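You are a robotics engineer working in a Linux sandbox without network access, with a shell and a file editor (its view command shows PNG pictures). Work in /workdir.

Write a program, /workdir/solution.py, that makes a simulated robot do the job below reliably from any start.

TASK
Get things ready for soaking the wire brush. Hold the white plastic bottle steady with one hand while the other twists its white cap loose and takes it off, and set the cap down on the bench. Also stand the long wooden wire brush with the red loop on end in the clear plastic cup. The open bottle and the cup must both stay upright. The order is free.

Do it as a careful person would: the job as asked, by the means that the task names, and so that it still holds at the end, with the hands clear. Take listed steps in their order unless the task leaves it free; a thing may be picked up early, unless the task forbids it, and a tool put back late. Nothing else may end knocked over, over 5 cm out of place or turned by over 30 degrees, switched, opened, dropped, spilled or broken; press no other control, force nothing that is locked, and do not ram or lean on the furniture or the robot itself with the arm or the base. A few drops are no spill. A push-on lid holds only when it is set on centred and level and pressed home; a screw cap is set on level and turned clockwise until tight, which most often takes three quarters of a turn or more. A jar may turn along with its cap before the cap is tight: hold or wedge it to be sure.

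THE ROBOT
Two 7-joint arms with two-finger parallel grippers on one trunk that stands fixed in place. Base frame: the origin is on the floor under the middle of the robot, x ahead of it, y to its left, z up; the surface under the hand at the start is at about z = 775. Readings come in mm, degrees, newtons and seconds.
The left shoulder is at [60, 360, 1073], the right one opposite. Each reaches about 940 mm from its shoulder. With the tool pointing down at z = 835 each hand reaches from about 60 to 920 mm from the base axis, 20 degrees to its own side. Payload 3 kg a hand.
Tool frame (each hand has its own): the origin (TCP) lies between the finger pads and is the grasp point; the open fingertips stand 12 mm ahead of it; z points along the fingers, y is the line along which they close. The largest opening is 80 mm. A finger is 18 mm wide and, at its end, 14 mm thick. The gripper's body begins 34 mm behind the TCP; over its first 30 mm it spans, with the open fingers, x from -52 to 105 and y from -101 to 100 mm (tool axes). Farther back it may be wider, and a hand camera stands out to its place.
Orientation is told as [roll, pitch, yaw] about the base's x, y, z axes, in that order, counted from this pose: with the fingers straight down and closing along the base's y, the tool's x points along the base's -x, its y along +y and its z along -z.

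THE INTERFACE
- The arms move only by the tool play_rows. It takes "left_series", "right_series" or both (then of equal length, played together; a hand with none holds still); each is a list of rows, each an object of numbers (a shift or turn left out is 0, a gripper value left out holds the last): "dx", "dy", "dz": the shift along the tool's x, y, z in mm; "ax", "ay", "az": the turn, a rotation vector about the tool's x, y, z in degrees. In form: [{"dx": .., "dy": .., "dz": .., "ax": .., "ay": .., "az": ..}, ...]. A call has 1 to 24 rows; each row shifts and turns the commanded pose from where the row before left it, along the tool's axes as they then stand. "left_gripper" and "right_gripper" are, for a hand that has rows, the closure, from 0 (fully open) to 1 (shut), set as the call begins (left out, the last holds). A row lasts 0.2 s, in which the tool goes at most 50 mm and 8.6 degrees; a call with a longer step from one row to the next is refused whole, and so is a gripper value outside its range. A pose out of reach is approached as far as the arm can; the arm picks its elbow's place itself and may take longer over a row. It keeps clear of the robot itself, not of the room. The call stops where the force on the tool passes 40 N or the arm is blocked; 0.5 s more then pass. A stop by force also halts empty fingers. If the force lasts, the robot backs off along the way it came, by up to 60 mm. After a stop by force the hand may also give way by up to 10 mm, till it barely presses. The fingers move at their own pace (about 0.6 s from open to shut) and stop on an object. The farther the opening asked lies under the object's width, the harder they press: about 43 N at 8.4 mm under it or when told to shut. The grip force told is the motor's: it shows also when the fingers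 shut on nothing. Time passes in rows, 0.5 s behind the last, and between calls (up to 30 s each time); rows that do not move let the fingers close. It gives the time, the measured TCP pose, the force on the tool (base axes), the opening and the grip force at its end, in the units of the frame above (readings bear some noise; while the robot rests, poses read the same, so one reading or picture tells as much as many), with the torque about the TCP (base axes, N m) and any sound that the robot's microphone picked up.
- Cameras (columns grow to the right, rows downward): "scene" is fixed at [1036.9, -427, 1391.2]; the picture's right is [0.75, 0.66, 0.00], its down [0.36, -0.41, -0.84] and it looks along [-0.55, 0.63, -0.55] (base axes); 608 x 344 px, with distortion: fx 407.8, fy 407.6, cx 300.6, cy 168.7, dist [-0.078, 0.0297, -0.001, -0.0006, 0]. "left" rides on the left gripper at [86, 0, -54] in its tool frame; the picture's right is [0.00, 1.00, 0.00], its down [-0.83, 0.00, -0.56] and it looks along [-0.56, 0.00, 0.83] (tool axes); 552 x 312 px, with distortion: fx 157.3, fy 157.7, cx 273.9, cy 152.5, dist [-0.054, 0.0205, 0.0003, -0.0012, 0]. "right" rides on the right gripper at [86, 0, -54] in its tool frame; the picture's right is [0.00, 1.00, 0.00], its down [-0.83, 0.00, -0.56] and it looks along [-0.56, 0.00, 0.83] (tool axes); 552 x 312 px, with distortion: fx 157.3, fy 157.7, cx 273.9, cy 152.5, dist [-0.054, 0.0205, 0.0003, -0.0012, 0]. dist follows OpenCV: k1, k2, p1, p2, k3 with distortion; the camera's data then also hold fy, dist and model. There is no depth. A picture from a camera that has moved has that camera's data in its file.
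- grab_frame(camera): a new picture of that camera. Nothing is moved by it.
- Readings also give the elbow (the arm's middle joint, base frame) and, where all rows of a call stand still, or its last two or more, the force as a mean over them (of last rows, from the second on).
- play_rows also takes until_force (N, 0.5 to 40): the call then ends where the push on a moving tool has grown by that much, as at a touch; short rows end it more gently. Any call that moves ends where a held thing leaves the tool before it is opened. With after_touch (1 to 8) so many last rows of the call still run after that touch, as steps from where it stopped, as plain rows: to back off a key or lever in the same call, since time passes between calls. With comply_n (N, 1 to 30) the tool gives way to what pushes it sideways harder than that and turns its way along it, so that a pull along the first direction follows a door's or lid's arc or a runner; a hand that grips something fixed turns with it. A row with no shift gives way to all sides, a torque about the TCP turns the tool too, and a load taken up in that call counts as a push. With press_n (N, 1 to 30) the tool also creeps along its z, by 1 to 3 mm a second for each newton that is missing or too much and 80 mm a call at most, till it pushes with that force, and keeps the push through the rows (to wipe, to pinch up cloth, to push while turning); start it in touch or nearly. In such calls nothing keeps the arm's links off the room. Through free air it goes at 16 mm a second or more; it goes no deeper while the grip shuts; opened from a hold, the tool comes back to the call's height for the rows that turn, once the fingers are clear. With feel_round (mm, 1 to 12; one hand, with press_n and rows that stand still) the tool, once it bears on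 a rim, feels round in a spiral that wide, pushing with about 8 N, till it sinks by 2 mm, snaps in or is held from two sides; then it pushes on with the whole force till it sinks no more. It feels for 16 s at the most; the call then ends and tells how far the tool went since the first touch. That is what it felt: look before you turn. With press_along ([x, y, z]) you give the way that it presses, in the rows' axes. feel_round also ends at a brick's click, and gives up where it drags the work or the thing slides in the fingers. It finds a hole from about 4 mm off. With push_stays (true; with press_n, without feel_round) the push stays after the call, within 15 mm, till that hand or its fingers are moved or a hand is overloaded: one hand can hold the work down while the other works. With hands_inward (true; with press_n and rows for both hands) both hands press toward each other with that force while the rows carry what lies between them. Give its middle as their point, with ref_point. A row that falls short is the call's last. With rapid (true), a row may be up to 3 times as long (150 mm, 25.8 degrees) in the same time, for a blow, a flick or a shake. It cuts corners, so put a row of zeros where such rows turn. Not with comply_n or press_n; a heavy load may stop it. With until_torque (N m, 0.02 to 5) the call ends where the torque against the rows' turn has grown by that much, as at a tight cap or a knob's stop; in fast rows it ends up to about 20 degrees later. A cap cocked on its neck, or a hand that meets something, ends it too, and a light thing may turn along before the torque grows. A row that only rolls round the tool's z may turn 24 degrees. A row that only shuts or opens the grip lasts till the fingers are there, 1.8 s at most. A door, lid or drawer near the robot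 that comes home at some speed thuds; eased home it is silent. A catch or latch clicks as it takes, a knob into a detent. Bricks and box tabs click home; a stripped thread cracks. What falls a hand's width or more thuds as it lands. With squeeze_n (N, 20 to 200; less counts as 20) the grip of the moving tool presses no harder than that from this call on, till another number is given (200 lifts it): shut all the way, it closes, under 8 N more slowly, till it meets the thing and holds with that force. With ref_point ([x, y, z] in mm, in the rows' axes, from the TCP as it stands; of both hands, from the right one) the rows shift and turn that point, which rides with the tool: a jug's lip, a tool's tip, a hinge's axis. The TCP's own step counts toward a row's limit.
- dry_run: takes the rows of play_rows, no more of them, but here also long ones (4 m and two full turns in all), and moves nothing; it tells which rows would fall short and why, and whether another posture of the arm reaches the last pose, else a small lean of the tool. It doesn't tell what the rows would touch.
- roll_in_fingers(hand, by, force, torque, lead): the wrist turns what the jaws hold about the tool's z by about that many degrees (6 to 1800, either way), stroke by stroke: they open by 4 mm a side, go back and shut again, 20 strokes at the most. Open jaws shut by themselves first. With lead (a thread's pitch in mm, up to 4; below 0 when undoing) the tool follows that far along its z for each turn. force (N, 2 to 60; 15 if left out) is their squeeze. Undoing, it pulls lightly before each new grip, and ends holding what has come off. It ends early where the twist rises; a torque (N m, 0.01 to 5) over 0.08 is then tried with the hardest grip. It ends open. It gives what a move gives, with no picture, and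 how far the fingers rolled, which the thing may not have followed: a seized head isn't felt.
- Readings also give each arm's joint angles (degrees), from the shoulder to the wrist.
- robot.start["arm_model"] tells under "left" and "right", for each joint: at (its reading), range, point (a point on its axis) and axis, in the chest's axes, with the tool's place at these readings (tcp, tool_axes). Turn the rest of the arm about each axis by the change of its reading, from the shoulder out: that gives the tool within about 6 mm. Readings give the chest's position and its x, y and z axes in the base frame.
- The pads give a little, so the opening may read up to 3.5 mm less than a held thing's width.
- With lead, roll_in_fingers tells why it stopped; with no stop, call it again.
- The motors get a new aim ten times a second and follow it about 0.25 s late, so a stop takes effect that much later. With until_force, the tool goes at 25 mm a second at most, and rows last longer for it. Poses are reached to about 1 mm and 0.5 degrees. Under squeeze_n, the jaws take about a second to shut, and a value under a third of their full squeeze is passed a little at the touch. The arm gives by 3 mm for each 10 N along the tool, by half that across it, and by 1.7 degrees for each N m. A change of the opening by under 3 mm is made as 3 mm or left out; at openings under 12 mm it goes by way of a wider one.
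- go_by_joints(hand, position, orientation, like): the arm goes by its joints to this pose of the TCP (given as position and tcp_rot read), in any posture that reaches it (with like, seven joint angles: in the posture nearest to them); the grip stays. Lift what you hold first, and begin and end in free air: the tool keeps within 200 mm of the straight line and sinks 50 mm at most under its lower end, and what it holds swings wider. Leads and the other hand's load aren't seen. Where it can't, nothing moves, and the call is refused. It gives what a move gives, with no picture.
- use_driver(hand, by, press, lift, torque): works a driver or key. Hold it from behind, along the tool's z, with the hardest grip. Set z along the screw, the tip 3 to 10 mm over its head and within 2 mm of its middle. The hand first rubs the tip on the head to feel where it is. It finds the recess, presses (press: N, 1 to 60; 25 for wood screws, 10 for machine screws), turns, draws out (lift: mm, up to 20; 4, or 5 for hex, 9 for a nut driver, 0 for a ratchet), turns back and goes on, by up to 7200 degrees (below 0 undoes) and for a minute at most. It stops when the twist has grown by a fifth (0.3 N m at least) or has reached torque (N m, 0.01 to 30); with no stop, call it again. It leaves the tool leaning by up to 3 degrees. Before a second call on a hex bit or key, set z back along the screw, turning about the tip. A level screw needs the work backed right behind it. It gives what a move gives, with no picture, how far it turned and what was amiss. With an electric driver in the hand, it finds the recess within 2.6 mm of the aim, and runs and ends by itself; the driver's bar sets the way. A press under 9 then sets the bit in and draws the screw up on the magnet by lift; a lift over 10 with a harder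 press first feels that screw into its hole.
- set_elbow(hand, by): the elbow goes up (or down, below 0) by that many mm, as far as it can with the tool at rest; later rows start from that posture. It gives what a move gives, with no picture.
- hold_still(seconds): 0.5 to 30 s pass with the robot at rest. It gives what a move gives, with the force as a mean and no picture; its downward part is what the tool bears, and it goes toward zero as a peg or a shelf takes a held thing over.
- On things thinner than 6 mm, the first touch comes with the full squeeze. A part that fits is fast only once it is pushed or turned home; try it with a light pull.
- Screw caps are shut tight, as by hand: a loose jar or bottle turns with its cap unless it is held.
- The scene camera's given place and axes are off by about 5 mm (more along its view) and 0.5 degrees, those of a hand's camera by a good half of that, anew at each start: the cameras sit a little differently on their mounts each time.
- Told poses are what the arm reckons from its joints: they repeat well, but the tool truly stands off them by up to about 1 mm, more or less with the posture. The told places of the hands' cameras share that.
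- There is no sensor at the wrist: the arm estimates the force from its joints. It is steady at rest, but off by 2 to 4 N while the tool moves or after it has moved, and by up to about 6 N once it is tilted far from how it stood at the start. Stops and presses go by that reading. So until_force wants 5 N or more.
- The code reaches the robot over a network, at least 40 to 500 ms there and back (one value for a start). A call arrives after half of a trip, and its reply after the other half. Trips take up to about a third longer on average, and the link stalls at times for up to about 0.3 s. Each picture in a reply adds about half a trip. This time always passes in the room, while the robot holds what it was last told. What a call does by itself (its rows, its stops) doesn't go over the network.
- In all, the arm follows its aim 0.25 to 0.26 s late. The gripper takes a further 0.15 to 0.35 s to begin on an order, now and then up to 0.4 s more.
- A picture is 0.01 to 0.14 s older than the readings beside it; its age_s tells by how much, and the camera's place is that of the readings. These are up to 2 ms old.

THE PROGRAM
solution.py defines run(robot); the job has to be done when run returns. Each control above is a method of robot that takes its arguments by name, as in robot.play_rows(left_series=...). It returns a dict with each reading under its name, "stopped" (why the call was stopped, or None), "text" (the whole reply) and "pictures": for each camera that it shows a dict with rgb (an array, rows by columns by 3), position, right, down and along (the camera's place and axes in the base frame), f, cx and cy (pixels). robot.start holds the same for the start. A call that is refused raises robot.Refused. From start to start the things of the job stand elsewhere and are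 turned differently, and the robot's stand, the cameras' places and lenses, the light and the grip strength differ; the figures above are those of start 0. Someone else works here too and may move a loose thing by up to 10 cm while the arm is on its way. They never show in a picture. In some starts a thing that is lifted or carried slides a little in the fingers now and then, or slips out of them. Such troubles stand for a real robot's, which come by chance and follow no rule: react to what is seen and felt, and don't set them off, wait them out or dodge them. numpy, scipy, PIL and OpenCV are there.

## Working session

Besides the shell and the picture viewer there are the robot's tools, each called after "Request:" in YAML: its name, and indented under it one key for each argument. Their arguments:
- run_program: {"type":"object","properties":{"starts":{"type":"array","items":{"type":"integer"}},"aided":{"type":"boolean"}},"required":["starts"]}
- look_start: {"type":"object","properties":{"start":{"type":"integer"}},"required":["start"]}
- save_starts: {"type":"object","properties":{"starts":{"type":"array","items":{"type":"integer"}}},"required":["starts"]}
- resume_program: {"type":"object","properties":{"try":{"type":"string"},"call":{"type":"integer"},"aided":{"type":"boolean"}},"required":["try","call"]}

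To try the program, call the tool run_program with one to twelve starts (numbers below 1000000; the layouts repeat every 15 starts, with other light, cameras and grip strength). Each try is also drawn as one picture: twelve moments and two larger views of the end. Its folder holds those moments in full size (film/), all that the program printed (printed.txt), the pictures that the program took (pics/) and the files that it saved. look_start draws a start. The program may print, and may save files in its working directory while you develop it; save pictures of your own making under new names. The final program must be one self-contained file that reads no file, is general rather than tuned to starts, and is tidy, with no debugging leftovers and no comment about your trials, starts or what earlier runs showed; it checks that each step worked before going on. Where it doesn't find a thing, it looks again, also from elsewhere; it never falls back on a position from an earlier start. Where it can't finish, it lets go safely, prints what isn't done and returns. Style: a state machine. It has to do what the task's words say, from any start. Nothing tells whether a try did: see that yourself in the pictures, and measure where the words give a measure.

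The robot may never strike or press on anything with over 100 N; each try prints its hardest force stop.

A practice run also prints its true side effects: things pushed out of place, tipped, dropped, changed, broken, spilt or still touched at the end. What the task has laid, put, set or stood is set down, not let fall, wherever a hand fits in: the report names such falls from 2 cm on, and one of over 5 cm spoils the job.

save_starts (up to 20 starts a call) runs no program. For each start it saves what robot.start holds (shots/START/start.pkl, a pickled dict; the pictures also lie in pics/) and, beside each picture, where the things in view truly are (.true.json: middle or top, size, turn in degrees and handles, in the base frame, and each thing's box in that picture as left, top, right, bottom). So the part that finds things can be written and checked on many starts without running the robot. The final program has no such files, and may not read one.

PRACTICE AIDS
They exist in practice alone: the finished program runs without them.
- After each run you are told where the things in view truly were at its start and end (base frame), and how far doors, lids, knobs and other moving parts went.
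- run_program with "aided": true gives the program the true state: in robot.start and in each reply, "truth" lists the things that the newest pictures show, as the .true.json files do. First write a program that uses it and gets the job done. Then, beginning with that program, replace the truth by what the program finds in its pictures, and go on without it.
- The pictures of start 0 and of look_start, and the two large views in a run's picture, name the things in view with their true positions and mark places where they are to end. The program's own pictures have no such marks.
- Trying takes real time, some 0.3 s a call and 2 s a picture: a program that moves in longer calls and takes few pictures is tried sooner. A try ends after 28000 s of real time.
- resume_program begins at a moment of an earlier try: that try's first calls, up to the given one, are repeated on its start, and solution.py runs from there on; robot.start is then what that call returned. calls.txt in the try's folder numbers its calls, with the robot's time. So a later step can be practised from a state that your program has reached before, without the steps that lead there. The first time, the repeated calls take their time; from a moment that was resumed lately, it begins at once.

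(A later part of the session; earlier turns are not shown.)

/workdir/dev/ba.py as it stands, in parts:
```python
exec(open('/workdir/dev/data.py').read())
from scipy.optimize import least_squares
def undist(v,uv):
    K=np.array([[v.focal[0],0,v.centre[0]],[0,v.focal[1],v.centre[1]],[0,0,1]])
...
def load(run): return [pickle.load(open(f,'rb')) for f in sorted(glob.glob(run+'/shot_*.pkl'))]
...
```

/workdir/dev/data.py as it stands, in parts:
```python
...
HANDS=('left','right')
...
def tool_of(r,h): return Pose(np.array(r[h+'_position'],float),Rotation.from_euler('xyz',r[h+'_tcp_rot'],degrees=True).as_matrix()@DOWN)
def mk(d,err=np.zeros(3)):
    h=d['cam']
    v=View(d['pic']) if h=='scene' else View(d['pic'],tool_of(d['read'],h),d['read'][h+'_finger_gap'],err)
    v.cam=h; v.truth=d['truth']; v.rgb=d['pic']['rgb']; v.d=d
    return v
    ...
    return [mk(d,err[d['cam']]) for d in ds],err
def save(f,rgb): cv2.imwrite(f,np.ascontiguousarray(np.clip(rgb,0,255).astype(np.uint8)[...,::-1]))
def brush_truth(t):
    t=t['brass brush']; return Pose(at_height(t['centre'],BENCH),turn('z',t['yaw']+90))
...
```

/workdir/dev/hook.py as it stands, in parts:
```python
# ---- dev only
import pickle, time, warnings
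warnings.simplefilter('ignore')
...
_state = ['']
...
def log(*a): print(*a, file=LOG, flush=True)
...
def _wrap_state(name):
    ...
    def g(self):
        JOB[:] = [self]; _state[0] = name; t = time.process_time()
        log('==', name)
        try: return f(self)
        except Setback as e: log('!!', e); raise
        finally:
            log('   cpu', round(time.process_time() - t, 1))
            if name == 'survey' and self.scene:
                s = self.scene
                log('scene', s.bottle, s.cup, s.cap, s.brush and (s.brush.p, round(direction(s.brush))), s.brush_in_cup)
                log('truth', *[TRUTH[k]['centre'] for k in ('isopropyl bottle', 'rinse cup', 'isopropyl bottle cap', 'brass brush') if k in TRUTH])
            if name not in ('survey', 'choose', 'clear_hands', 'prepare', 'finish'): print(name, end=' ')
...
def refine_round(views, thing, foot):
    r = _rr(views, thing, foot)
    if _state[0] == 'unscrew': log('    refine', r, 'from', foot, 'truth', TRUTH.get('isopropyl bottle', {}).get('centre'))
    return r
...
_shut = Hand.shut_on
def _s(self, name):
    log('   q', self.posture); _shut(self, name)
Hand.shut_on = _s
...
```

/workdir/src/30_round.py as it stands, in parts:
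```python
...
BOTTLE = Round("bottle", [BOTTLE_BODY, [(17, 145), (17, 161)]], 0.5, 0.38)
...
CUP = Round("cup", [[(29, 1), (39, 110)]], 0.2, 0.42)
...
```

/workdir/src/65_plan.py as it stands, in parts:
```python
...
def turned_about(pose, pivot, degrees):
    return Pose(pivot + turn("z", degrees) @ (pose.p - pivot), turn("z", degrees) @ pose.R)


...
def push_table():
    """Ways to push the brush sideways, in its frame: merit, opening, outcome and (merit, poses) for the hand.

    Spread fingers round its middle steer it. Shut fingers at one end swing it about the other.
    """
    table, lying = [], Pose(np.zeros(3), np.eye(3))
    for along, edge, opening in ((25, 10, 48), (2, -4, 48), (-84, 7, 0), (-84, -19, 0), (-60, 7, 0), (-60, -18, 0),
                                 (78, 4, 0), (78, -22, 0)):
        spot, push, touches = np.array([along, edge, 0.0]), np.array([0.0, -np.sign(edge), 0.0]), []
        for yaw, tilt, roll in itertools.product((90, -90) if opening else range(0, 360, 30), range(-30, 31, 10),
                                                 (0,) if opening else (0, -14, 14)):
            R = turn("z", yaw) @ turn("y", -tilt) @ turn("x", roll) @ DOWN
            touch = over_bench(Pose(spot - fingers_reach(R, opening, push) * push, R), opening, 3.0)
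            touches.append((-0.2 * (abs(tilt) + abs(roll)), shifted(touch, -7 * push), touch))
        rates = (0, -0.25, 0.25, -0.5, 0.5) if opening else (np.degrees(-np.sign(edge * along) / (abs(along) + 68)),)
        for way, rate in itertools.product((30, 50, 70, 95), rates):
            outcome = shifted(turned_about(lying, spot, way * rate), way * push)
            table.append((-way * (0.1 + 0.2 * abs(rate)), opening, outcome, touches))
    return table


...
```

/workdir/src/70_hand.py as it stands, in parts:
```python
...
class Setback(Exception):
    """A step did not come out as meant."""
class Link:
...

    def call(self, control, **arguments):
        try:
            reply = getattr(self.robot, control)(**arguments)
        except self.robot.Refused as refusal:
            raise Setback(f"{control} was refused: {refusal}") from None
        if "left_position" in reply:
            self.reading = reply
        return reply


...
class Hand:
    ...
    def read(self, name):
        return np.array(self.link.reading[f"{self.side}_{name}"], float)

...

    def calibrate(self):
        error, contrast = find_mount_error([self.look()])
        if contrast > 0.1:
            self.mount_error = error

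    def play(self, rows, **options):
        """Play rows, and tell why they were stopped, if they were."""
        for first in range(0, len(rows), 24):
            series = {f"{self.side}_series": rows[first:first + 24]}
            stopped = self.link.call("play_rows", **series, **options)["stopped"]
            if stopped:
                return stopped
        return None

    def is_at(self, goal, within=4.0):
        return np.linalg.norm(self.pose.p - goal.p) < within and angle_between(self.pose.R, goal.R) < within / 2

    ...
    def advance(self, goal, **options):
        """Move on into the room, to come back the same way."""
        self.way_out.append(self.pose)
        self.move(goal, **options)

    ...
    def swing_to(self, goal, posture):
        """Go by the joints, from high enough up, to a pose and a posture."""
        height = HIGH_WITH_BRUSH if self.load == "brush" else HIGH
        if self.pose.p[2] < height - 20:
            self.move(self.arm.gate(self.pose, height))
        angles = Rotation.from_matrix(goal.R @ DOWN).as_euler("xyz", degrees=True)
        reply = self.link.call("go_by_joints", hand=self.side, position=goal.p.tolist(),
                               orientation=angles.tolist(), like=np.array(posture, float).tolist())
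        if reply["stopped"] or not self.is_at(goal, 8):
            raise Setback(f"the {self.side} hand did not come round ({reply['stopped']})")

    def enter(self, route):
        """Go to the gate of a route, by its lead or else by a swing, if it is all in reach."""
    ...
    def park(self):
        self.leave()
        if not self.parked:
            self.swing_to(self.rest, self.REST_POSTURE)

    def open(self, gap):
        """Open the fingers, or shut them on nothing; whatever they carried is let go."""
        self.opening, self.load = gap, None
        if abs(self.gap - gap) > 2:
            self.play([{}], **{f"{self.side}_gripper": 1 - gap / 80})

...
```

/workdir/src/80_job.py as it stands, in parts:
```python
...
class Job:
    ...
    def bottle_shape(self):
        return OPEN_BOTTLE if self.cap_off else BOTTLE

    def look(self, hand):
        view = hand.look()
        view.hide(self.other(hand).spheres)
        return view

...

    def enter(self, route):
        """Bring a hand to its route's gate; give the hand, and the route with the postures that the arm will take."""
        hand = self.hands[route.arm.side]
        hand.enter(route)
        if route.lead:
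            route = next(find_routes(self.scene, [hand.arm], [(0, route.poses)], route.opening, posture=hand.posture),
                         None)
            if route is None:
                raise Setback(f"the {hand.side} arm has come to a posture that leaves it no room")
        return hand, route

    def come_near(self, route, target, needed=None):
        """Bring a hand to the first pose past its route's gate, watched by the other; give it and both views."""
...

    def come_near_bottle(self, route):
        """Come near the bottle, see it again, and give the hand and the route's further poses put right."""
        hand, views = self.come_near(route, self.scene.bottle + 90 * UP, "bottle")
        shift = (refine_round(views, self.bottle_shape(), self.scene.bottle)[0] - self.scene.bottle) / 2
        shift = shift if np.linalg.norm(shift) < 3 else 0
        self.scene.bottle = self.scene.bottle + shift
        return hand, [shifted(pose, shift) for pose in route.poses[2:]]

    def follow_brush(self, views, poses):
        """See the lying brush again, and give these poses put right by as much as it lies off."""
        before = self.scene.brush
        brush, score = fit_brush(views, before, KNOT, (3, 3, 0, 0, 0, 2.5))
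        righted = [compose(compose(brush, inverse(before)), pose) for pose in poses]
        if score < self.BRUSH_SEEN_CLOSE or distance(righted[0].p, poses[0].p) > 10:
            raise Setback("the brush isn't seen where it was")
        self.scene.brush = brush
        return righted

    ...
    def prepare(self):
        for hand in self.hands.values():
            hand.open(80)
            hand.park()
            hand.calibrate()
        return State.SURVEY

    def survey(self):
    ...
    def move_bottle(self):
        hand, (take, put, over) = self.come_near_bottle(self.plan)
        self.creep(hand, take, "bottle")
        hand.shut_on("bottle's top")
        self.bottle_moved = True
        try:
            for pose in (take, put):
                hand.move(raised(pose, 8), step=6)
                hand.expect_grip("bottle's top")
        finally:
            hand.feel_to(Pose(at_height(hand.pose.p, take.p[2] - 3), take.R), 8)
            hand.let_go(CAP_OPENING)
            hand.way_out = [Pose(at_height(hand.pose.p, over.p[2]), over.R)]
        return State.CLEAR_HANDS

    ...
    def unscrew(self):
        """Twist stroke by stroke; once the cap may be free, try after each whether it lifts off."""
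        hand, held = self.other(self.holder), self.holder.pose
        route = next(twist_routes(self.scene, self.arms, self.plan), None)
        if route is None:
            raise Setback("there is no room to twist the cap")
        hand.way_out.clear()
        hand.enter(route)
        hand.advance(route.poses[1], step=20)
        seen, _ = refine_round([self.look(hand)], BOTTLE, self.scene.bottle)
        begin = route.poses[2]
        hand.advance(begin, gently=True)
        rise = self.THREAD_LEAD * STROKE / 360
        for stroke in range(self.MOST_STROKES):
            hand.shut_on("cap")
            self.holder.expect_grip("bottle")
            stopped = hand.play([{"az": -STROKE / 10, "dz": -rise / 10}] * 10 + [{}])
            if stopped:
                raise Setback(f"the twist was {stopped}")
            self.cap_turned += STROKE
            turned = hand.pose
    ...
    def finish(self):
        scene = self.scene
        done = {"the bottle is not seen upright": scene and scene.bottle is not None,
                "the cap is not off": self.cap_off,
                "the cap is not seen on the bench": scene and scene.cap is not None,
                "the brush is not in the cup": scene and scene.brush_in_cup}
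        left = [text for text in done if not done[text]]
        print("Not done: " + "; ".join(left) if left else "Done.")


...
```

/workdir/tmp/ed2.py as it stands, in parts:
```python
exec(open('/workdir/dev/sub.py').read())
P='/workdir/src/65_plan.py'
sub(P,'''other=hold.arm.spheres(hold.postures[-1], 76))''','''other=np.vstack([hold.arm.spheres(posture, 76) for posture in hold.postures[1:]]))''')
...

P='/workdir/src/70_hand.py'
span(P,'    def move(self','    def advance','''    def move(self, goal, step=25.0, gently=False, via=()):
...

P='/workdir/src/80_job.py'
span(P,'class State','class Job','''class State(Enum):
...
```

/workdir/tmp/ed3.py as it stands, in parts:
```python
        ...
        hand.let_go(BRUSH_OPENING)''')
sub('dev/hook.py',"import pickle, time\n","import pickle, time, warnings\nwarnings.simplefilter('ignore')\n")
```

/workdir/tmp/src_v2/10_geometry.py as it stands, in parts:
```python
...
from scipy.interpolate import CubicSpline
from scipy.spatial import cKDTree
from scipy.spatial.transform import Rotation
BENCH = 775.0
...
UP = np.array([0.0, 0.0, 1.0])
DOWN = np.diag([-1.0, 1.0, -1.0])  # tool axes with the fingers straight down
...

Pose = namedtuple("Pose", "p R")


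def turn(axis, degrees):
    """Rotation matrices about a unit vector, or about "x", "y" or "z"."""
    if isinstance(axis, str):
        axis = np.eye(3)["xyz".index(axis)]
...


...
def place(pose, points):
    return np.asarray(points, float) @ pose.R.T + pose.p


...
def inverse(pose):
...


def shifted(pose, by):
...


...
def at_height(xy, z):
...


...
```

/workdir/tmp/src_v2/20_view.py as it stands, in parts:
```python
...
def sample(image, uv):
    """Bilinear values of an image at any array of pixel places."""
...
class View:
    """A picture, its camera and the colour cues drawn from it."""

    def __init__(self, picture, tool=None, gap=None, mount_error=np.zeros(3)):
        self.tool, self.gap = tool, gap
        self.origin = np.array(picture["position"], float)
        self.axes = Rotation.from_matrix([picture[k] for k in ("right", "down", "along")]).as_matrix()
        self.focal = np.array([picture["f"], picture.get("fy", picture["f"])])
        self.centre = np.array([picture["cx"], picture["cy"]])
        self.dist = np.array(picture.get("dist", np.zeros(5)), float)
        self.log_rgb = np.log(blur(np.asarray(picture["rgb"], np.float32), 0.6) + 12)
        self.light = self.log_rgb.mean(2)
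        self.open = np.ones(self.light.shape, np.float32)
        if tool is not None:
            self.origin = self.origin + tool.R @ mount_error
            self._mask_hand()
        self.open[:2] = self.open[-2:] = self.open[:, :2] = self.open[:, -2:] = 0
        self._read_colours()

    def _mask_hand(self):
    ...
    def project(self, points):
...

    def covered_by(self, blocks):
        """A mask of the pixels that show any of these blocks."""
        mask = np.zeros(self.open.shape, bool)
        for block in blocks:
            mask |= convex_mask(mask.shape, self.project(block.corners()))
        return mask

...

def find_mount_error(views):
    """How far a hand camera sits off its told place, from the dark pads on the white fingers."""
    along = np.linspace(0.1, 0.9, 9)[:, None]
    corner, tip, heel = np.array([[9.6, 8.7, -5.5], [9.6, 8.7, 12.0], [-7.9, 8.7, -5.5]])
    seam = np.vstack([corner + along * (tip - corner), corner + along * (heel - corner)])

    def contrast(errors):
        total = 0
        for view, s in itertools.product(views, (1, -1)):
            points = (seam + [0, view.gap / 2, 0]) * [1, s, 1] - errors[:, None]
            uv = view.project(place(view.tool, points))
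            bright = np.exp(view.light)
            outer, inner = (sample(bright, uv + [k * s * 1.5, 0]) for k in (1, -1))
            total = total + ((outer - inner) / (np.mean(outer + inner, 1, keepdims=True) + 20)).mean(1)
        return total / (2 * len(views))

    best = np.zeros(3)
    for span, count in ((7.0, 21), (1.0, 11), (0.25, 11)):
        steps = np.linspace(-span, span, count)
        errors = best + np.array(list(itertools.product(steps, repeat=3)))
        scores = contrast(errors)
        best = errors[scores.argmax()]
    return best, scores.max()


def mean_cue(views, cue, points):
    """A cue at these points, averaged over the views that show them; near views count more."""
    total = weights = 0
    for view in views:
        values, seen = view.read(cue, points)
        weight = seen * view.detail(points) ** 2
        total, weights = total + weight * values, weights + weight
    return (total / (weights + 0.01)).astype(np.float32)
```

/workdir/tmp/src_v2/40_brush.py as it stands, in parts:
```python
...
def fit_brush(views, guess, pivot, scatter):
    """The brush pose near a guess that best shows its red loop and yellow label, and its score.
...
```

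View /workdir/tmp/a.png

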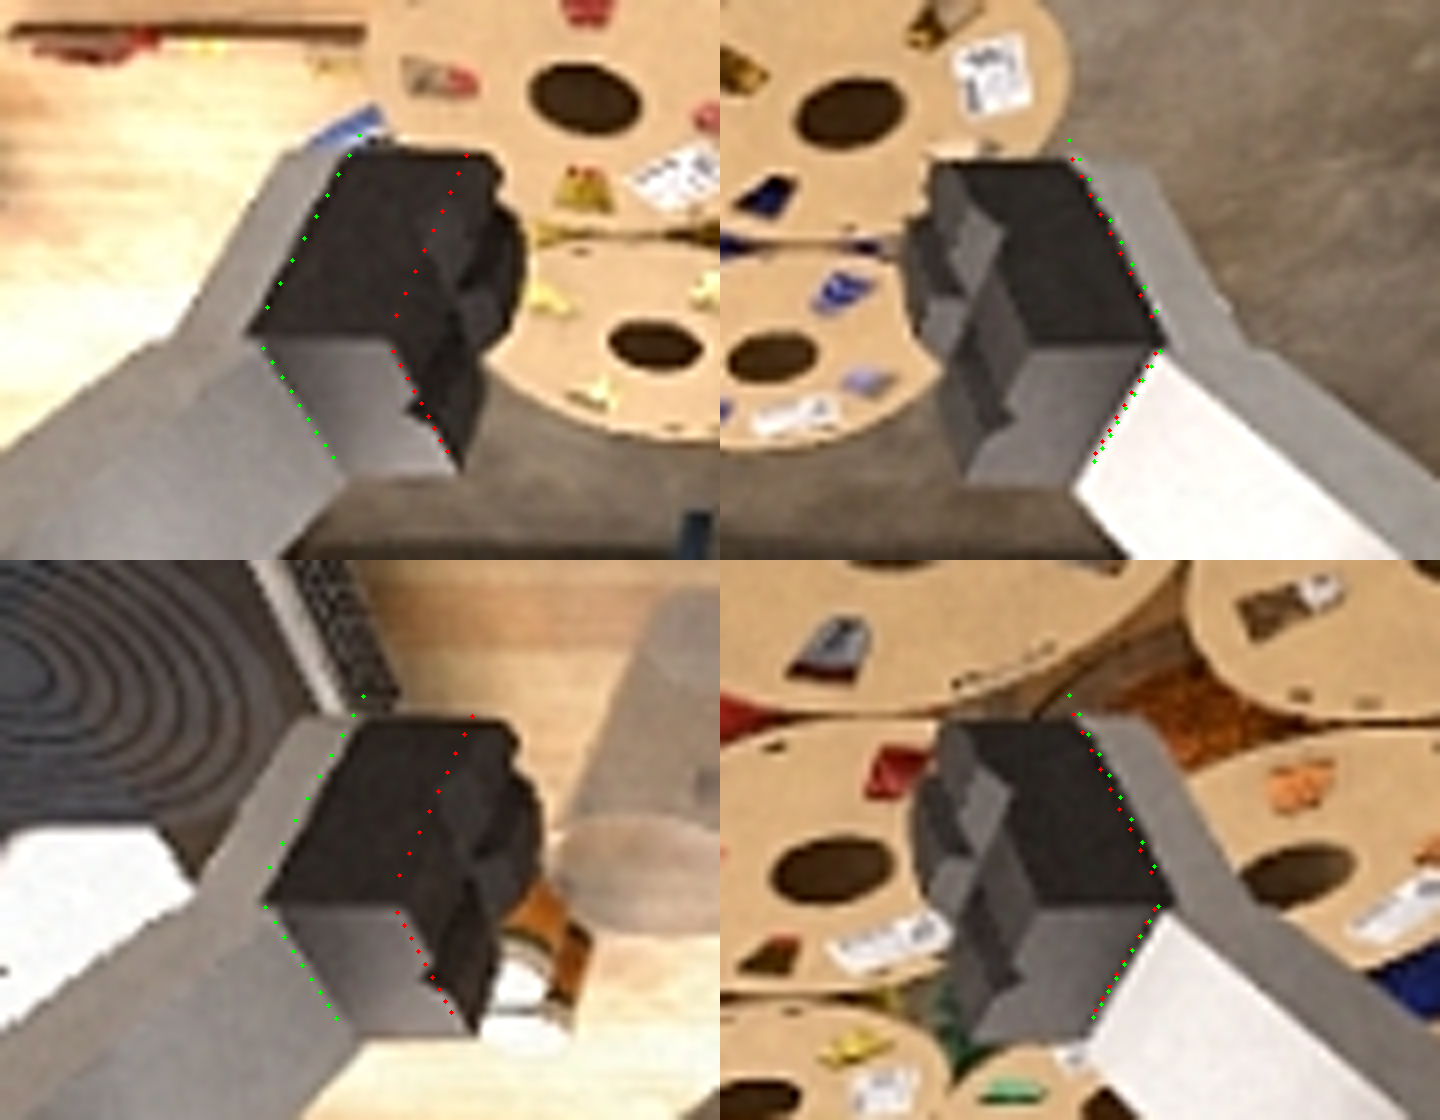

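```bash
cd /workdir && cat > tmp/pad2.py <<'E'
exec(open('/workdir/dev/ba.py').read().split('if __na'+'me__')[0])
def fm(views,mode):
    along = np.linspace(0.1, 0.9, 9)[:, None]
    corner, tip, heel = np.array([[9.6, 8.7, -5.5], [9.6, 8.7, 12.0], [-7.9, 8.7, -5.5]])
    seam = np.vstack([corner + along * (tip - corner), corner + along * (heel - corner)])
    def contrast(errors):
        total = 0
        for view, s in itertools.product(views, (1, -1)):
            points = (seam + [0, view.gap / 2, 0]) * [1, s, 1] - errors[:, None]
            uv = view.project(place(view.tool, points))
            bright = np.exp(view.light)
            outer, inner = (sample(bright, uv + [k * s * 1.5, 0]) for k in (1, -1))
            c=((outer - inner) / (np.mean(outer + inner, 1, keepdims=True) + 20))
            if mode==1:
                c=c.reshape(len(c),2,9).mean(2); c=np.log(np.maximum(c,0)+0.05)
            total = total + c.mean(1)
        return total / (2 * len(views))
    best = np.zeros(3)
    for span, count in ((9.0, 25), (1.0, 11), (0.25, 11)):
        steps = np.linspace(-span, span, count)
        errors = best + np.array(list(itertools.product(steps, repeat=3)))
        scores = contrast(errors)
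        best = errors[scores.argmax()]
    return best, scores.max()
seen=set()
for run in sorted(glob.glob('runs/*'))[::-1]:
    k=run.split('start')[1]; fs=sorted(glob.glob(run+'/shot_*.pkl'))[:10]
    if len(fs)<8 or k in seen: continue
    ds=[pickle.load(open(f,'rb')) for f in fs]
    if ds[0].get('state') not in ('prepare',): continue
    seen.add(k)
    for h in HANDS:
        V=[mk(d) for d in ds if d['cam']==h and d['read'][h+'_finger_gap']>70][:4]
        out=[]
        for mode in (0,1):
            m,sc=fm(V,mode); out.append(f"{m} {sc:.2f} dev {[round(float(np.linalg.norm(fm([v],mode)[0]-m)),1) for v in V]}")
        print(run,h,*out,flush=True)
E
OMP_NUM_THREADS=1 python tmp/pad2.py
```

```text
runs/033_start7 left [-0.5 -0.4  2.3] 0.25 dev [0.5, 0.2, 0.3, 0.4] [-0.4 -0.4  2.3] -1.21 dev [0.5, 0.3, 0.3, 0.4]
runs/033_start7 right [ 3.4 -0.2 -6.9] 0.28 dev [0.2, 0.6, 0.3, 0.2] [ 3.4 -0.2 -6.9] -1.11 dev [0.1, 0.5, 0.3, 0.2]
runs/033_start13 left [-1.   1.1  4.6] 0.28 dev [0.4, 0.8, 0.4, 0.1] [-0.9  1.   4.6] -1.14 dev [0.4, 0.7, 0.3, 0.2]
runs/033_start13 right [ 1.6 -1.1 -1.3] 0.26 dev [0.6, 0.3, 0.2, 0.6] [ 1.4 -1.2 -1.3] -1.21 dev [0.5, 0.3, 0.1, 0.7]
runs/033_start12 left [-0.9  1.6 -2.2] 0.31 dev [0.2, 0.4, 0.5, 0.6] [-0.8  1.6 -2.1] -1.05 dev [0.3, 0.3, 0.5, 0.5]
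runs/033_start12 right [-1.3 -0.9 -4.3] 0.34 dev [0.1, 0.2, 0.1, 0.4] [-1.3 -0.8 -4.3] -0.95 dev [0.2, 0.2, 0.1, 0.3]
runs/026_start14 left [-0.  -0.5 -1.4] 0.30 dev [0.2, 0.2, 0.3, 0.1] [-0.  -0.5 -1.4] -1.05 dev [0.1, 0.1, 0.3, 0.1]
runs/026_start14 right [ 2.1 -3.2 -5.3] 0.33 dev [0.5, 0.3, 0.1, 0.3] [ 2.  -3.2 -5.3] -1.01 dev [0.4, 0.3, 0.2, 0.3]
runs/026_start11 left [ 1.1  0.3 -4.2] 0.22 dev [0.5, 0.4, 0.5, 0.2] [ 0.9  0.3 -4.3] -1.38 dev [0.5, 0.4, 0.4, 0.2]
runs/026_start11 right [-1.9  1.2  0.9] 0.25 dev [0.3, 1.0, 0.2, 0.3] [-2.   1.2  0.9] -1.29 dev [0.3, 1.0, 0.3, 0.4]
runs/026_start10 left [ 1.2 -1.1 -3.9] 0.28 dev [0.5, 0.5, 0.6, 0.2] [ 1.2 -1.1 -4. ] -1.12 dev [0.4, 0.6, 0.6, 0.2]
runs/026_start10 right [ 0.8  0.5 -3.2] 0.33 dev [0.4, 0.2, 0.3, 0.3] [ 0.8  0.5 -3.2] -0.98 dev [0.4, 0.2, 0.2, 0.3]
runs/022_start8 left [ 0.6  1.8 -1.7] 0.28 dev [0.4, 0.1, 0.2, 0.2] [ 0.6  1.8 -1.7] -1.15 dev [0.4, 0.1, 0.2, 0.2]
runs/022_start8 right [-2.6 -1.4  1.6] 0.28 dev [0.4, 0.4, 0.3, 0.5] [-2.6 -1.4  1.6] -1.14 dev [0.4, 0.4, 0.3, 0.5]
runs/022_start6 left [-2.4 -2.   2.3] 0.26 dev [0.1, 0.6, 0.6, 0.1] [-2.4 -2.   2.3] -1.17 dev [0.2, 0.6, 0.6, 0.1]
runs/022_start6 right [ 0.8 -3.8  1.2] 0.31 dev [0.4, 0.2, 0.6, 0.3] [ 0.8 -3.9  1.2] -1.03 dev [0.4, 0.2, 0.6, 0.3]
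runs/022_start3 left [-7.3 -3.5  2.2] 0.30 dev [0.5, 0.1, 0.2, 0.7] [-7.2 -3.5  2.2] -1.08 dev [0.5, 0.1, 0.2, 0.7]
runs/022_start3 right [-0.2 -0.9 -1.4] 0.33 dev [0.6, 0.2, 0.2, 0.2] [-0.2 -0.9 -1.4] -0.96 dev [0.6, 0.2, 0.2, 0.3]
runs/011_start9 left [ 9.4 -6.3 -3.8] 0.27 dev [0.3, 0.1, 10.1, 10.0] [ 1.6 -1.4  1. ] -1.27 dev [0.4, 0.2, 0.5, 0.5]
runs/011_start9 right [ 7.5 -5.2 -8.2] 0.27 dev [10.3, 10.6, 0.4, 10.2] [-0.1 -0.4 -3.2] -1.14 dev [0.3, 0.1, 0.2, 0.4]
runs/011_start4 left [-1.8  1.9 -4.7] 0.28 dev [0.2, 0.4, 0.2, 0.4] [-1.8  1.9 -4.6] -1.12 dev [0.2, 0.3, 0.3, 0.4]
runs/011_start4 right [-3.1  0.8  0.5] 0.28 dev [0.4, 0.4, 0.3, 0.4] [-3.1  0.8  0.5] -1.12 dev [0.4, 0.4, 0.3, 0.4]
runs/011_start2 left [-1.  -1.6  4.2] 0.32 dev [0.2, 0.2, 0.3, 0.3] [-1.  -1.6  4.2] -1.02 dev [0.2, 0.3, 0.3, 0.3]
runs/011_start2 right [-2.2 -1.1 -3. ] 0.32 dev [0.2, 0.4, 0.3, 0.3] [-2.2 -1.1 -3. ] -1.01 dev [0.2, 0.4, 0.3, 0.3]
runs/011_start1 left [0.1 2.6 4.2] 0.24 dev [0.3, 0.4, 0.2, 0.4] [0.1 2.6 4.2] -1.25 dev [0.3, 0.5, 0.3, 0.5]
runs/011_start1 right [ 0.6 -1.  -2.1] 0.31 dev [0.1, 0.3, 0.3, 0.3] [ 0.6 -1.  -2.2] -1.04 dev [0.1, 0.3, 0.3, 0.1]
runs/010_start5 left [-1.8  0.9  3.9] 0.30 dev [0.3, 0.2, 0.1, 0.3] [-1.8  0.9  3.9] -1.06 dev [0.2, 0.2, 0.1, 0.3]
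runs/010_start5 right [-1.  -1.   0.9] 0.31 dev [0.3, 0.1, 0.2, 0.2] [-0.9 -1.   0.9] -1.04 dev [0.3, 0.1, 0.1, 0.1]
runs/010_start0 left [ 2.2  2.7 -0.1] 0.23 dev [0.2, 0.2, 0.2, 0.3] [ 2.2  2.7 -0.1] -1.33 dev [0.2, 0.2, 0.1, 0.3]
runs/010_start0 right [ 4.3 -1.2 -2.4] 0.24 dev [0.2, 0.3, 0.1, 0.2] [ 4.2 -1.2 -2.4] -1.29 dev [0.2, 0.3, 0.1, 0.2]
```

```bash
cd /workdir && python - <<'E'
from dev.sub import *
span('src/20_view.py','def find_mount_error','def mean_cue','''def find_mount_shift(views):
    """How far a hand camera sits off its told place, from the seams between the dark pads and the white fingers."""
    along = np.linspace(0.1, 0.9, 9)[:, None]
    corner, tip, heel = np.array([[9.6, 8.7, -5.5], [9.6, 8.7, 12.0], [-7.9, 8.7, -5.5]])
    seams = [corner + along * (end - corner) for end in (tip, heel)]

    def contrast(shifts):
        total = 0
        for view, s, seam in itertools.product(views, (1, -1), seams):
            uv = view.project(place(view.tool, (seam + [0, view.gap / 2, 0]) * [1, s, 1] - shifts[:, None]))
            outer, inner = (sample(np.exp(view.light), uv + [k * s * 1.5, 0]) for k in (1, -1))
            total = total + np.log(np.maximum((outer - inner).mean(1) / ((outer + inner).mean(1) + 20), 0) + 0.05)
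        return total

    best = np.zeros(3)
    for span, count in ((10.5, 29), (1.0, 11), (0.25, 11)):
        shifts = best + np.array(list(itertools.product(np.linspace(-span, span, count), repeat=3)))
        best = shifts[contrast(shifts).argmax()]
    return best


def find_mount_turn(views):
    """How a hand camera is turned on its mount: so that the rays to the same details in any two views meet."""
    rays, looks, pairs = *zip(*(view.details() for view in views)), []
    for i, j in itertools.combinations(range(len(views)), 2):
        base = views[j].origin - views[i].origin
        for best, second in cv2.BFMatcher().knnMatch(looks[i], looks[j], k=2):
            if best.distance < 0.7 * second.distance:
                pairs.append([rays[i][best.queryIdx], rays[j][best.trainIdx], base / np.linalg.norm(base)])
    a, b, base = np.reshape(pairs, (-1, 3, 3)).transpose(1, 0, 2) @ views[0].tool.R

    def misses(degrees):
        told = base @ Rotation.from_rotvec(degrees, degrees=True).as_matrix()
        spread = np.linalg.norm(np.hstack([np.cross(a, told), np.cross(b, told)]), axis=1)
        return np.r_[views[0].focal[0] * (np.cross(a, b) * told).sum(1) / spread, 0.5 * degrees]

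    return Rotation.from_rotvec(least_squares(misses, np.zeros(3), loss="cauchy", f_scale=0.4).x, True).as_matrix()


''')
sub('src/20_view.py','''    def __init__(self, picture, tool=None, gap=None, mount_error=np.zeros(3)):
        self.tool, self.gap = tool, gap
        self.origin = np.array(picture["position"], float)
        self.axes = Rotation.from_matrix([picture[k] for k in ("right", "down", "along")]).as_matrix()
''','''    def __init__(self, picture, tool, gap, mount_error):
        self.picture, self.tool, self.gap = picture, tool, gap
        self.origin = picture["position"] + tool.R @ mount_error.p
        told_axes = Rotation.from_matrix([picture[k] for k in ("right", "down", "along")]).as_matrix()
        self.axes = told_axes @ tool.R @ mount_error.R.T @ tool.R.T
''')
sub('src/20_view.py','''        if tool is not None:
            self.origin = self.origin + tool.R @ mount_error
            self._mask_hand()
''','''        self._mask_hand()
''')
sub('src/20_view.py','''    def covered_by(self''','''    def details(self):
        """The rays to the picture's distinct details, and how these look."""
        grey = cv2.cvtColor(np.asarray(self.picture["rgb"], np.uint8), cv2.COLOR_RGB2GRAY)
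        finder = cv2.SIFT_create(contrastThreshold=0.02, enable_precise_upscale=True)
        spots, looks = finder.detectAndCompute(grey, cv2.erode(self.open.astype(np.uint8), np.ones((21, 21))))
        flat = (np.array([[spot.pt] for spot in spots]) - self.centre) / self.focal
        rays = np.c_[cv2.undistortPoints(flat, np.eye(3), self.dist)[:, 0], np.ones(len(spots))] @ self.axes
        return rays / np.linalg.norm(rays, axis=1, keepdims=True), looks

    def covered_by(self''')
sub('src/20_view.py','"""A picture, its camera and the colour cues drawn from it."""','"""A hand camera\'s picture, its place and the colour cues drawn from it."""')
sub('src/10_geometry.py','from scipy.spatial import cKDTree','from scipy.optimize import least_squares\nfrom scipy.spatial import cKDTree')
sub('src/10_geometry.py','''Pose = namedtuple("Pose", "p R")
''','''Pose = namedtuple("Pose", "p R")
IDENTITY = Pose(np.zeros(3), np.eye(3))
''')
sub('src/65_plan.py','''    table, lying = [], Pose(np.zeros(3), np.eye(3))
''','''    table = []
''')
sub('src/65_plan.py','turned_about(lying, spot','turned_about(IDENTITY, spot')
s=open('dev/data.py').read()
a=s.index('def mk('); b=s.index('def save(')
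s=s[:a]+'''def mk(d,err=IDENTITY):
    h=d['cam']
    v=View(d['pic'],tool_of(d['read'],h),d['read'][h+'_finger_gap'],err)
    v.cam=h; v.truth=d['truth']; v.rgb=d['pic']['rgb']; v.d=d
    return v
def load(run,n=None): return [pickle.load(open(f,'rb')) for f in sorted(glob.glob(run+'/shot_*.pkl'))[:n]]
def calib(ds,rot=True,n=4):
    err={}
    for h in HANDS:
        D=[d for d in ds if d['cam']==h and d['read'][h+'_finger_gap']>70][:n]
        R=find_mount_turn([mk(d) for d in D]) if rot else np.eye(3)
        err[h]=Pose(find_mount_shift([mk(d,Pose(np.zeros(3),R)) for d in D]),R)
    return err
def run_views(run,n=None):
    ds=load(run,n); err=calib(ds)
    return [mk(d,err[d['cam']]) for d in ds],err
'''+s[b:]
open('dev/data.py','w').write(s)
E
cat > tmp/cal3.py <<'E'
exec(open('/workdir/dev/data.py').read())
seen=set(); tot={}
for run in sorted(glob.glob('runs/*'))[::-1]:
    k=run.split('start')[1]
    if len(glob.glob(run+'/shot_*.pkl'))<8 or k in seen: continue
    ds=load(run,8)
    if ds[0].get('state') not in ('prepare',): continue
    seen.add(k)
    if int(k)%2!=int(sys.argv[1]): continue
    T=ds[-1]['truth']
    for rot in (0,1):
        err=calib(ds,rot); V=[mk(d,err[d['cam']]) for d in ds[2:]]; o=[]
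        for th,n in ((BOTTLE,'isopropyl bottle'),(CUP,'rinse cup')):
            t=at_height(T[n]['centre'],BENCH); f,s=refine_round(V,th,t); o.append(f"{(f-t)[:2]} {s:.2f}"); tot.setdefault((rot,th.name),[]).append((f-t)[:2])
        b=brush_truth(T); f,s=max((fit_brush(V,Pose(b.p,b.R@turn('z',a)),np.array([-40.,0,13]),(4,4,0,0,0,5)) for a in (0,180)),key=lambda f:f[1])
        o.append(f"{(f.p-b.p)[:2]} {s:.2f}"); tot.setdefault((rot,'brush'),[]).append((f.p-b.p)[:2])
        print(k,rot,*o,*([np.round(Rotation.from_matrix(err[h].R).as_rotvec(degrees=True),2).tolist() for h in HANDS] if rot else []),flush=True)
np.set_printoptions(precision=2)
for k,v in tot.items(): print(k,np.mean(v,0),np.std(v,0))
E
for i in 0 1; do OMP_NUM_THREADS=1 python tmp/cal3.py $i > tmp/cal3_$i.txt 2>&1 & done; wait; cat tmp/cal3_[01].txt
```

```text
12 0 [-1.5 -0.8] 0.51 [-2.5 -1.2] 0.64 [-3.3 -1.5] 0.31
12 1 [-0.2 -0.2] 0.52 [-0.8  0. ] 0.69 [-1.6 -0.7] 0.33 [-0.28, -0.01, 0.06] [-0.19, -0.4, 0.14]
14 0 [-0.2  0. ] 0.60 [-1.2 -1.5] 0.72 [-0.4  0.9] 0.36
14 1 [0.8 0.8] 0.60 [-0.2 -0.2] 0.75 [1.1 1.9] 0.38 [-0.24, -0.22, -0.24] [-0.18, -0.17, 0.08]
10 0 [ 1.8 -1.2] 0.60 [ 0.2 -0.8] 0.75 [-1. -0.] 0.40
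10 1 [ 1.5 -1.8] 0.60 [ 0.8 -1.8] 0.75 [-0.4 -0.8] 0.43 [0.2, -0.06, 0.36] [0.02, -0.17, -0.14]
8 0 [ 0.2 -1.2] 0.55 [-1.5 -0.8] 0.71 [-2.6 -2.2] 0.26
8 1 [-1.  -1.5] 0.54 [-2.  -1.2] 0.72 [-3.2 -2.1] 0.23 [0.04, 0.18, 0.41] [-0.14, -0.19, -0.12]
6 0 [ 0.  -0.5] 0.57 [-1.   0.2] 0.82 [-1.1 -0.9] 0.48
6 1 [ 0.  -2.2] 0.50 [-1.8 -1.8] 0.81 [-1.9 -3.4] 0.39 [0.68, 0.27, -0.18] [0.17, -0.2, -0.27]
4 0 [-0.8 -1.2] 0.50 [-1.2 -1.2] 0.68 [ 1.2 -0.3] 0.24
4 1 [-1.  -1.2] 0.54 [-1. -1.] 0.72 [ 0.3 -0.3] 0.26 [-0.06, -0.09, -0.02] [0.11, 0.34, -0.1]
2 0 [ 0.8 -1.2] 0.55 [ 0.  -0.2] 0.64 [-0.7  0.3] 0.34
2 1 [ 0.8 -1.5] 0.57 [ 1.2 -1. ] 0.66 [2.6 0.2] 0.39 [-0.16, 0.34, -0.01] [0.22, -0.65, -0.12]
0 0 [0. 1.] 0.60 [-0.8 -1.8] 0.73 [-4.1  1.4] 0.28
0 1 [ 0.5 -0.5] 0.60 [-0.2 -3. ] 0.73 [-3.1  0. ] 0.27 [0.29, -0.2, -0.08] [0.31, -0.04, 0.09]
(0, 'bottle') [ 0.03 -0.66] [0.91 0.76]
(0, 'cup') [-1.   -0.91] [0.81 0.62]
(0, 'brush') [-1.5  -0.27] [1.62 1.13]
(1, 'bottle') [ 0.16 -1.03] [0.83 0.91]
(1, 'cup') [-0.5  -1.25] [1.05 0.88]
(1, 'brush') [-0.77 -0.66] [1.91 1.47]
7 0 [ 0.2 -1.2] 0.56 [ 0.8 -0.5] 0.69 [ 1.5 -0.4] 0.41
7 1 [-0.5 -0.8] 0.56 [ 1.2 -1.2] 0.69 [ 1.7 -0. ] 0.40 [0.23, -0.07, -0.02] [-0.2, -0.04, -0.43]
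13 0 [ 0. -1.] 0.52 [-0.8 -2. ] 0.54 [-2.8 -0.7] 0.32
13 1 [1. 0.] 0.51 [ 0.2 -0.5] 0.54 [-1.9  0.9] 0.31 [0.01, -0.03, -0.31] [-0.63, -0.44, -0.12]
11 0 [-0.8 -2.8] 0.45 [-1.8 -3. ] 0.50 [-2.7 -2.5] 0.47
11 1 [ 1. -2.] 0.46 [-0.2 -2.2] 0.51 [-1.6 -2.2] 0.48 [-0.14, 0.27, -0.37] [-0.23, -0.8, -0.3]
3 0 [ 0.5 -0.2] 0.58 [-0.8 -2. ] 0.77 [1.6 0.4] 0.29
3 1 [ 0.5 -2. ] 0.56 [-0.5 -2.2] 0.70 [ 2.9 -2.3] 0.29 [1.12, -0.12, 0.03] [-0.15, -0.21, -0.18]
9 0 [-0.5  0.2] 0.56 [-1.2 -0.8] 0.62 [-1.2  1.4] 0.42
9 1 [0.2 1.8] 0.56 [-0.5  1. ] 0.61 [0.8 3.5] 0.33 [-0.6, -0.06, 0.06] [-0.21, -0.5, -0.34]
1 0 [ 0.  -0.5] 0.49 [-0.8  0. ] 0.73 [-0.1  2. ] 0.30
1 1 [ 0.2 -2.2] 0.47 [-0.8 -1.2] 0.74 [1.4 1.1] 0.32 [0.56, 0.25, -0.08] [-0.09, -0.43, -0.14]
5 0 [-0.2 -1. ] 0.56 [0.5 0. ] 0.75 [1.3 0.6] 0.42
5 1 [ 0.2 -0.5] 0.57 [0.8 0.2] 0.75 [1.5 1.2] 0.42 [-0.19, -0.06, -0.08] [-0.06, -0.01, 0.08]
(0, 'bottle') [-0.11 -0.93] [0.4  0.88]
(0, 'cup') [-0.57 -1.18] [0.83 1.07]
(0, 'brush') [-0.34  0.13] [1.78 1.38]
(1, 'bottle') [ 0.39 -0.82] [0.48 1.32]
(1, 'cup') [ 0.04 -0.89] [0.69 1.13]
(1, 'brush') [0.69 0.33] [1.65 1.88]
```

```bash
cd /workdir && python - <<'E'
from dev.sub import *
span('src/20_view.py','def find_mount_turn','def mean_cue','')
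span('src/20_view.py','    def details(self)','    def covered_by','')
sub('src/20_view.py','''        self.picture, self.tool, self.gap = picture, tool, gap
        self.origin = picture["position"] + tool.R @ mount_error.p
        told_axes = Rotation.from_matrix([picture[k] for k in ("right", "down", "along")]).as_matrix()
        self.axes = told_axes @ tool.R @ mount_error.R.T @ tool.R.T
''','''        self.tool, self.gap = tool, gap
        self.origin = picture["position"] + tool.R @ mount_error
        self.axes = Rotation.from_matrix([picture[k] for k in ("right", "down", "along")]).as_matrix()
''')
sub('src/20_view.py','def find_mount_shift','def find_mount_error')
sub('src/10_geometry.py','from scipy.optimize import least_squares\n','')
span('src/70_hand.py','    def calibrate(self):','    def play(','')
sub('src/80_job.py','''            hand.open(80)
            hand.park()
            hand.calibrate()
''','''            hand.open(80)
            first = hand.look()
            hand.park()
            hand.mount_error += find_mount_error([first, hand.look()])
''')
span('dev/data.py','def calib(','def run_views','''def calib(ds,n=2):
    return {h:find_mount_error([mk(d) for d in [d for d in ds if d['cam']==h and d['read'][h+'_finger_gap']>70][:n]]) for h in HANDS}
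''')
sub('dev/data.py','err=IDENTITY','err=np.zeros(3)')
E
cat > tmp/close1.py <<'E'
exec(open('/workdir/dev/data.py').read())
for run in sorted(glob.glob('runs/02[26]*')+glob.glob('runs/033*')):
    ds=load(run); err=calib(ds)
    H=[d for d in ds if d['state']=='hold_bottle'][:16]; o=[]
    for a,b in list(zip(H[::2],H[1::2])):
        V=[mk(d,err[d['cam']]) for d in (a,b)]; t=at_height(b['truth']['isopropyl bottle']['centre'],BENCH)
        z=min(v.tool.p[2] for v in V)
        if z>925: continue
        f,s=refine_round(V,BOTTLE,t); w=max(V,key=lambda v:v.tool.p[2]); g,s2=refine_round([w],BOTTLE,t)
        o.append(f"z{z:.0f}{(f-t)[:2]}{s:.2f}")
    print(run,*o,'W',(g-t)[:2],round(s2,2),flush=True)
    for d in [d for d in ds if d['state']=='unscrew'][:1]:
        t=at_height(d['truth']['isopropyl bottle']['centre'],BENCH); f,s=refine_round([mk(d,err[d['cam']])],BOTTLE,t); print('     twister',(f-t)[:2],round(s,2))
E
OMP_NUM_THREADS=1 python tmp/close1.py; grep -v '^   shot' runs/033_start13/log.txt | grep -A22 '== release_bottle' | cut -c1-300
```

```text
runs/022_start3 z922[-0.8 -1.5]0.46 z904[-1.2 -2. ]0.42 z886[-1.  -1.2]0.41 z868[-1.2 -1.2]0.36 W [-1.  -0.2] 0.47
runs/022_start6 z923[-1.2  2.2]0.48 z904[-1.  2.]0.43 z886[-0.8  1.8]0.38 z868[-0.8  1.5]0.33 W [-1.5  2. ] 0.38
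runs/022_start7 z923[-1.5 -1.5]0.37 z905[-1.5 -1.5]0.34 z886[-1.8 -2. ]0.32 z868[-2.  -1.8]0.33 W [-1.2 -1.2] 0.46
runs/022_start8 z922[-2. -2.]0.33 z904[-1.8 -1.8]0.33 z886[-1.8 -1.5]0.33 z868[-2. -1.]0.33 W [-1.8 -3.2] 0.47
runs/026_start10 z923[-0.2 -0.8]0.32 z905[ 0. -1.]0.30 z886[ 0.2 -1.8]0.28 z868[-0.2 -1.5]0.26 W [ 0.5 -0.5] 0.46
runs/026_start11 z923[-0.8 -1. ]0.31 z904[-1.  0.]0.28 z887[-1.8  0.2]0.31 z868[-2.2  1.8]0.29 W [-0.5 -1.5] 0.47
runs/026_start12 z923[-2.5 -0.2]0.39 z905[-2.2  0. ]0.36 z887[-2.2 -0.2]0.33 z867[-2.  -1.2]0.29 W [-1.8 -2.5] 0.41
runs/026_start13 z923[-1.  -0.8]0.37 z905[-1.  -0.5]0.34 z886[-1.  -1.2]0.38 z869[-1. -1.]0.33 W [-1.8  1. ] 0.43
runs/026_start14 z922[-1.2 -1. ]0.47 z904[-1.5 -1. ]0.43 z886[-1.5 -1. ]0.42 z868[-1.5 -1.2]0.41 W [-1.8 -0.5] 0.48
runs/033_start12 z923[-2.  -0.5]0.39 z904[-2.  0.]0.39 z886[-2.  0.]0.34 z868[-2.  -0.2]0.30 W [-1.2 -2. ] 0.41
     twister [0.5 0. ] 0.28
runs/033_start13 z923[-0.2 -0.8]0.33 z904[-0.5 -0.8]0.30 z886[-0.2 -0.8]0.32 z868[ 0.5 -0.5]0.29 W [ 0.2 -1.2] 0.45
     twister [1.  0.2] 0.3
runs/033_start7 z922[-1.8 -1.2]0.37 z904[-1.8 -1.2]0.34 z886[-2.2 -1.5]0.32 z869[-2.  -1.2]0.33 W [-1.8 -1.2] 0.46
     twister [-1.   1.5] 0.32
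== release_bottle
   469s play_rows left [597.5  63.6 868.1] F=[ 2.8 -1.6 -0.6] gap=80.0   
   470s play_rows left [568.5  71.  868.1] F=[ 1.5 -1.9  1. ] gap=80.0   
   473s play_rows left [517.6  84.2 923.4] F=[ 2.9 -3.1  0.5] gap=80.0   
   476s play_rows left [ 397.9  144.5 1100. ] F=[ 2.  -0.9 -0.1] gap=80.0   
!! go_by_joints was refused: it found no way there; nothing moved
   cpu 0.2
== clear_hands
   481s go_by_joints left [ 400.4  480.3 1179.6] F=[1.6 0.4 2.2] gap=80.0   
   483s play_rows right [ 606.2   59.7 1100.2] F=[-3.3  0.7 -1.2] gap=32.8   
   487s go_by_joints right [ 400.  -479.8 1179.8] F=[-1.3  1.  -0.1] gap=32.5   
   cpu 0.0
== survey
   490s play_rows left [ 380.6  108.9 1091.5] F=[ 1.2 -1.1  2.4] gap=80.0   
   491s play_rows left [ 380.6  110.5 1090.3] F=[ 2.  -0.3  2.9] gap=80.0   
   494s play_rows left [ 559.9  110.  1090.5] F=[ 1.3 -0.2  1.8] gap=80.0   
   496s play_rows left [ 724.2  109.6 1089.5] F=[ 2.6 -0.6  2.4] gap=80.0   
   499s go_by_joints left [ 399.6  479.9 1180.5] F=[ 1.2 -1.2  2.1] gap=80.0   
   504s play_rows left [ 379.9 -110.3 1089.9] F=[0.9 0.3 3.7] gap=80.0   
   506s play_rows left [ 560.2 -110.4 1089.2] F=[ 1.  -0.7  2.8] gap=80.0   
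   508s play_rows left [ 590.1 -108.8 1090.2] F=[-0.2 -0.4  2.1] gap=80.0   
   511s go_by_joints left [ 400.3  480.1 1180.1] F=[ 2.3 -0.9  2.7] gap=80.0   
    round bottle [603.2  54.8] 0.43 
```

```bash
cd /workdir && python - <<'E'
from dev.sub import *
span('src/70_hand.py','        angles = Rotation.from_matrix(goal.R @ DOWN)','    def enter(','''        angles = Rotation.from_matrix(goal.R @ DOWN).as_euler("xyz", degrees=True)
        reply = self.link.call("go_by_joints", tries=3, hand=self.side, position=goal.p.tolist(),
                               orientation=angles.tolist(), like=np.array(posture, float).tolist())
        if reply["stopped"] or not self.is_at(goal, 8):
            raise Setback(f"the {self.side} hand did not come round ({reply['stopped']})")

''')
span('src/70_hand.py','    def call(self','        if "left_position" in reply','''    def call(self, control, tries=1, **arguments):
        try:
            reply = getattr(self.robot, control)(**arguments)
        except self.robot.Refused as refusal:
            if tries > 1:
                return self.call(control, tries - 1, **arguments)
            raise Setback(f"{control} was refused: {refusal}") from None
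''')
span('src/80_job.py','    def come_near_bottle(','    def follow_brush','''    def follow_bottle(self, views, poses):
        """See the bottle again, and give these poses put right; a slight difference is met half way."""
        shift = refine_round(views, self.bottle_shape(), self.scene.bottle)[0] - self.scene.bottle
        shift = shift / 2 if np.linalg.norm(shift) < 5 else shift
        self.scene.bottle = self.scene.bottle + shift
        return [shifted(pose, shift) for pose in poses]

    def come_near_bottle(self):
        """Come near the bottle; give the hand and the plan's further poses put right."""
        hand, views = self.come_near(self.plan, self.scene.bottle + 90 * UP, "bottle")
        return hand, self.follow_bottle(views, self.plan.poses[2:])

''')
sub('src/80_job.py','self.come_near_bottle(self.plan)','self.come_near_bottle()',9)
sub('src/80_job.py','''        seen, _ = refine_round([self.look(hand)], BOTTLE, self.scene.bottle)
        begin = route.poses[2]
        hand.advance(begin, gently=True)
''','''        over, begin = self.follow_bottle([self.look(hand)], route.poses[1:3])
        hand.advance(begin, gently=True, via=[over])
''')
sub('src/80_job.py','''        left = [text for text in done if not done[text]]
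''','''        left = [text for text in done if not done[text]]
        left += [f"the {hand.load} found no place to be put down" for hand in self.hands.values() if hand.load]
''')
s=open('dev/hook.py').read()
s=s.replace("if _state[0] == 'unscrew': log(","if _state[0] in ('unscrew', 'hold_bottle', 'move_bottle', 'return_bottle') and sys._getframe(1).f_code.co_name == 'follow_bottle': log(").replace('import pickle, time','import sys, pickle, time')
s=s.replace("            if name == 'survey' and","            if name == 'prepare': log('mount', [h.mount_error for h in self.hands.values()])\n            if name == 'survey' and")
s=s.replace("def _s(self, name):\n    log('   q', self.posture)","def _s(self, name):\n    log('   q', self.posture, name, self.grip and (inverse(self.grip).p, 'flip', int(self.grip.R[0, 0] < 0)))")
open('dev/hook.py','w').write(s)
sub('dev/data.py','for d in ds if d[\'cam\']==h and d[\'read\'][h+\'_finger_gap\']>70][:n]','for d in ds if d[\'cam\']==h and d[\'read\'][h+\'_finger_gap\']>70][:n]')
E
cat > dev/brief.py <<'E'
# brief.py runs/NNN* : one compact block per try
import sys,re
for run in sys.argv[1:]:
    L=open(run+'/log.txt').read().split('\n'); st=''; out=[]; clock=0; sc={}
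    for l in L:
        m=re.match(r'\s+(\d+)s ',l)
        if m: clock=m[1]
        if l.startswith('== '):
            st=l[3:]
            if st not in ('choose','clear_hands','prepare','finish','back_off'): out.append('|' if st=='survey' else st)
        elif l.startswith('!!'): out.append('!!('+l[3:90]+')')
        elif st=='survey':
            m=re.match(r'\s+round (\w+) \[.*\] (-?[\d.]+)',l)
            if m: sc.setdefault(m[1],[]).append(m[2][1:])
            m=re.match(r'\s+fit_brush .* score ([\d.-]+)',l)
            if m: sc.setdefault('brush',[]).append(m[1][1:])
        m=re.match(r"\s+q .*\] brush.*\(array\(\[\s*([-\d.]+).*'flip', (\d)",l)
        if m and st!='pass_brush': out.append(f'@{m[1]}f{m[2]}')
        m=re.match(r'\s+cpu ([\d.]+)',l)
        if m and float(m[1])>25: out.append(f'cpu{m[1]}')
    print(run[5:],f'{clock}s',*out); print('     ',*[k+' '+''.join(v) for k,v in sc.items()])
E
dev/build.sh dev/hook.py; python dev/brief.py runs/033*
```

```text
1921 solution.py
033_start12 492s | move_bottle | hold_bottle unscrew release_bottle | set_cap_down | take_brush pass_brush stand_brush |
      bottle .50.50.49.48.48 cup .64.67.72.68.59 brush .31.14.15.31.14.15.28.10.08.31.14.13 cap .74.74
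033_start13 1080s | hold_bottle !!(the bottle isn't seen where it was) | hold_bottle !!(the bottle isn't seen where it was) | cpu27.1 hold_bottle !!(the bottle is 11 mm from where it was) | cpu25.8 hold_bottle unscrew release_bottle !!(go_by_joints was refused: it found no way there; nothing moved) | set_cap_down | cpu31.1 take_brush !!(the brush isn't seen where it was) | cpu37.1 take_brush !!(the cup is 65 mm from where it was) | cpu28.5 take_brush !!(the brush isn't seen where it was) | cpu27.9
      bottle .43.42.41.47.45.41.47.45.43.35.41.41.35.41.40.36.42.41.36.41.41 cup .44.44.40.37.42.40.37.41.48.54.37.42.54.38.43.55.41.43.57.40.42 brush .24.14.16.25.14.15.25.14.15.24.15.11.24.14.10.25.14.16.23.15.12.23.14.10.22.10.08.26.14.15.24.14.12.24.13.10.27.14.15.24.15.11.24.14.10.31.14.16.29.15.12.28.14.10.30.14.15.28.15.12.28.14.10 cap .63.70.68.61.69.67.63.70.67.63.70.68
033_start7 409s | hold_bottle unscrew release_bottle set_cap_down | take_brush !!(the brush isn't seen where it was) | take_brush stand_brush |
      bottle .56.57.57.57 cup .69.70.69.63 brush .41.13.14.41.15.13.41.15.13 cap .83.83.83
```

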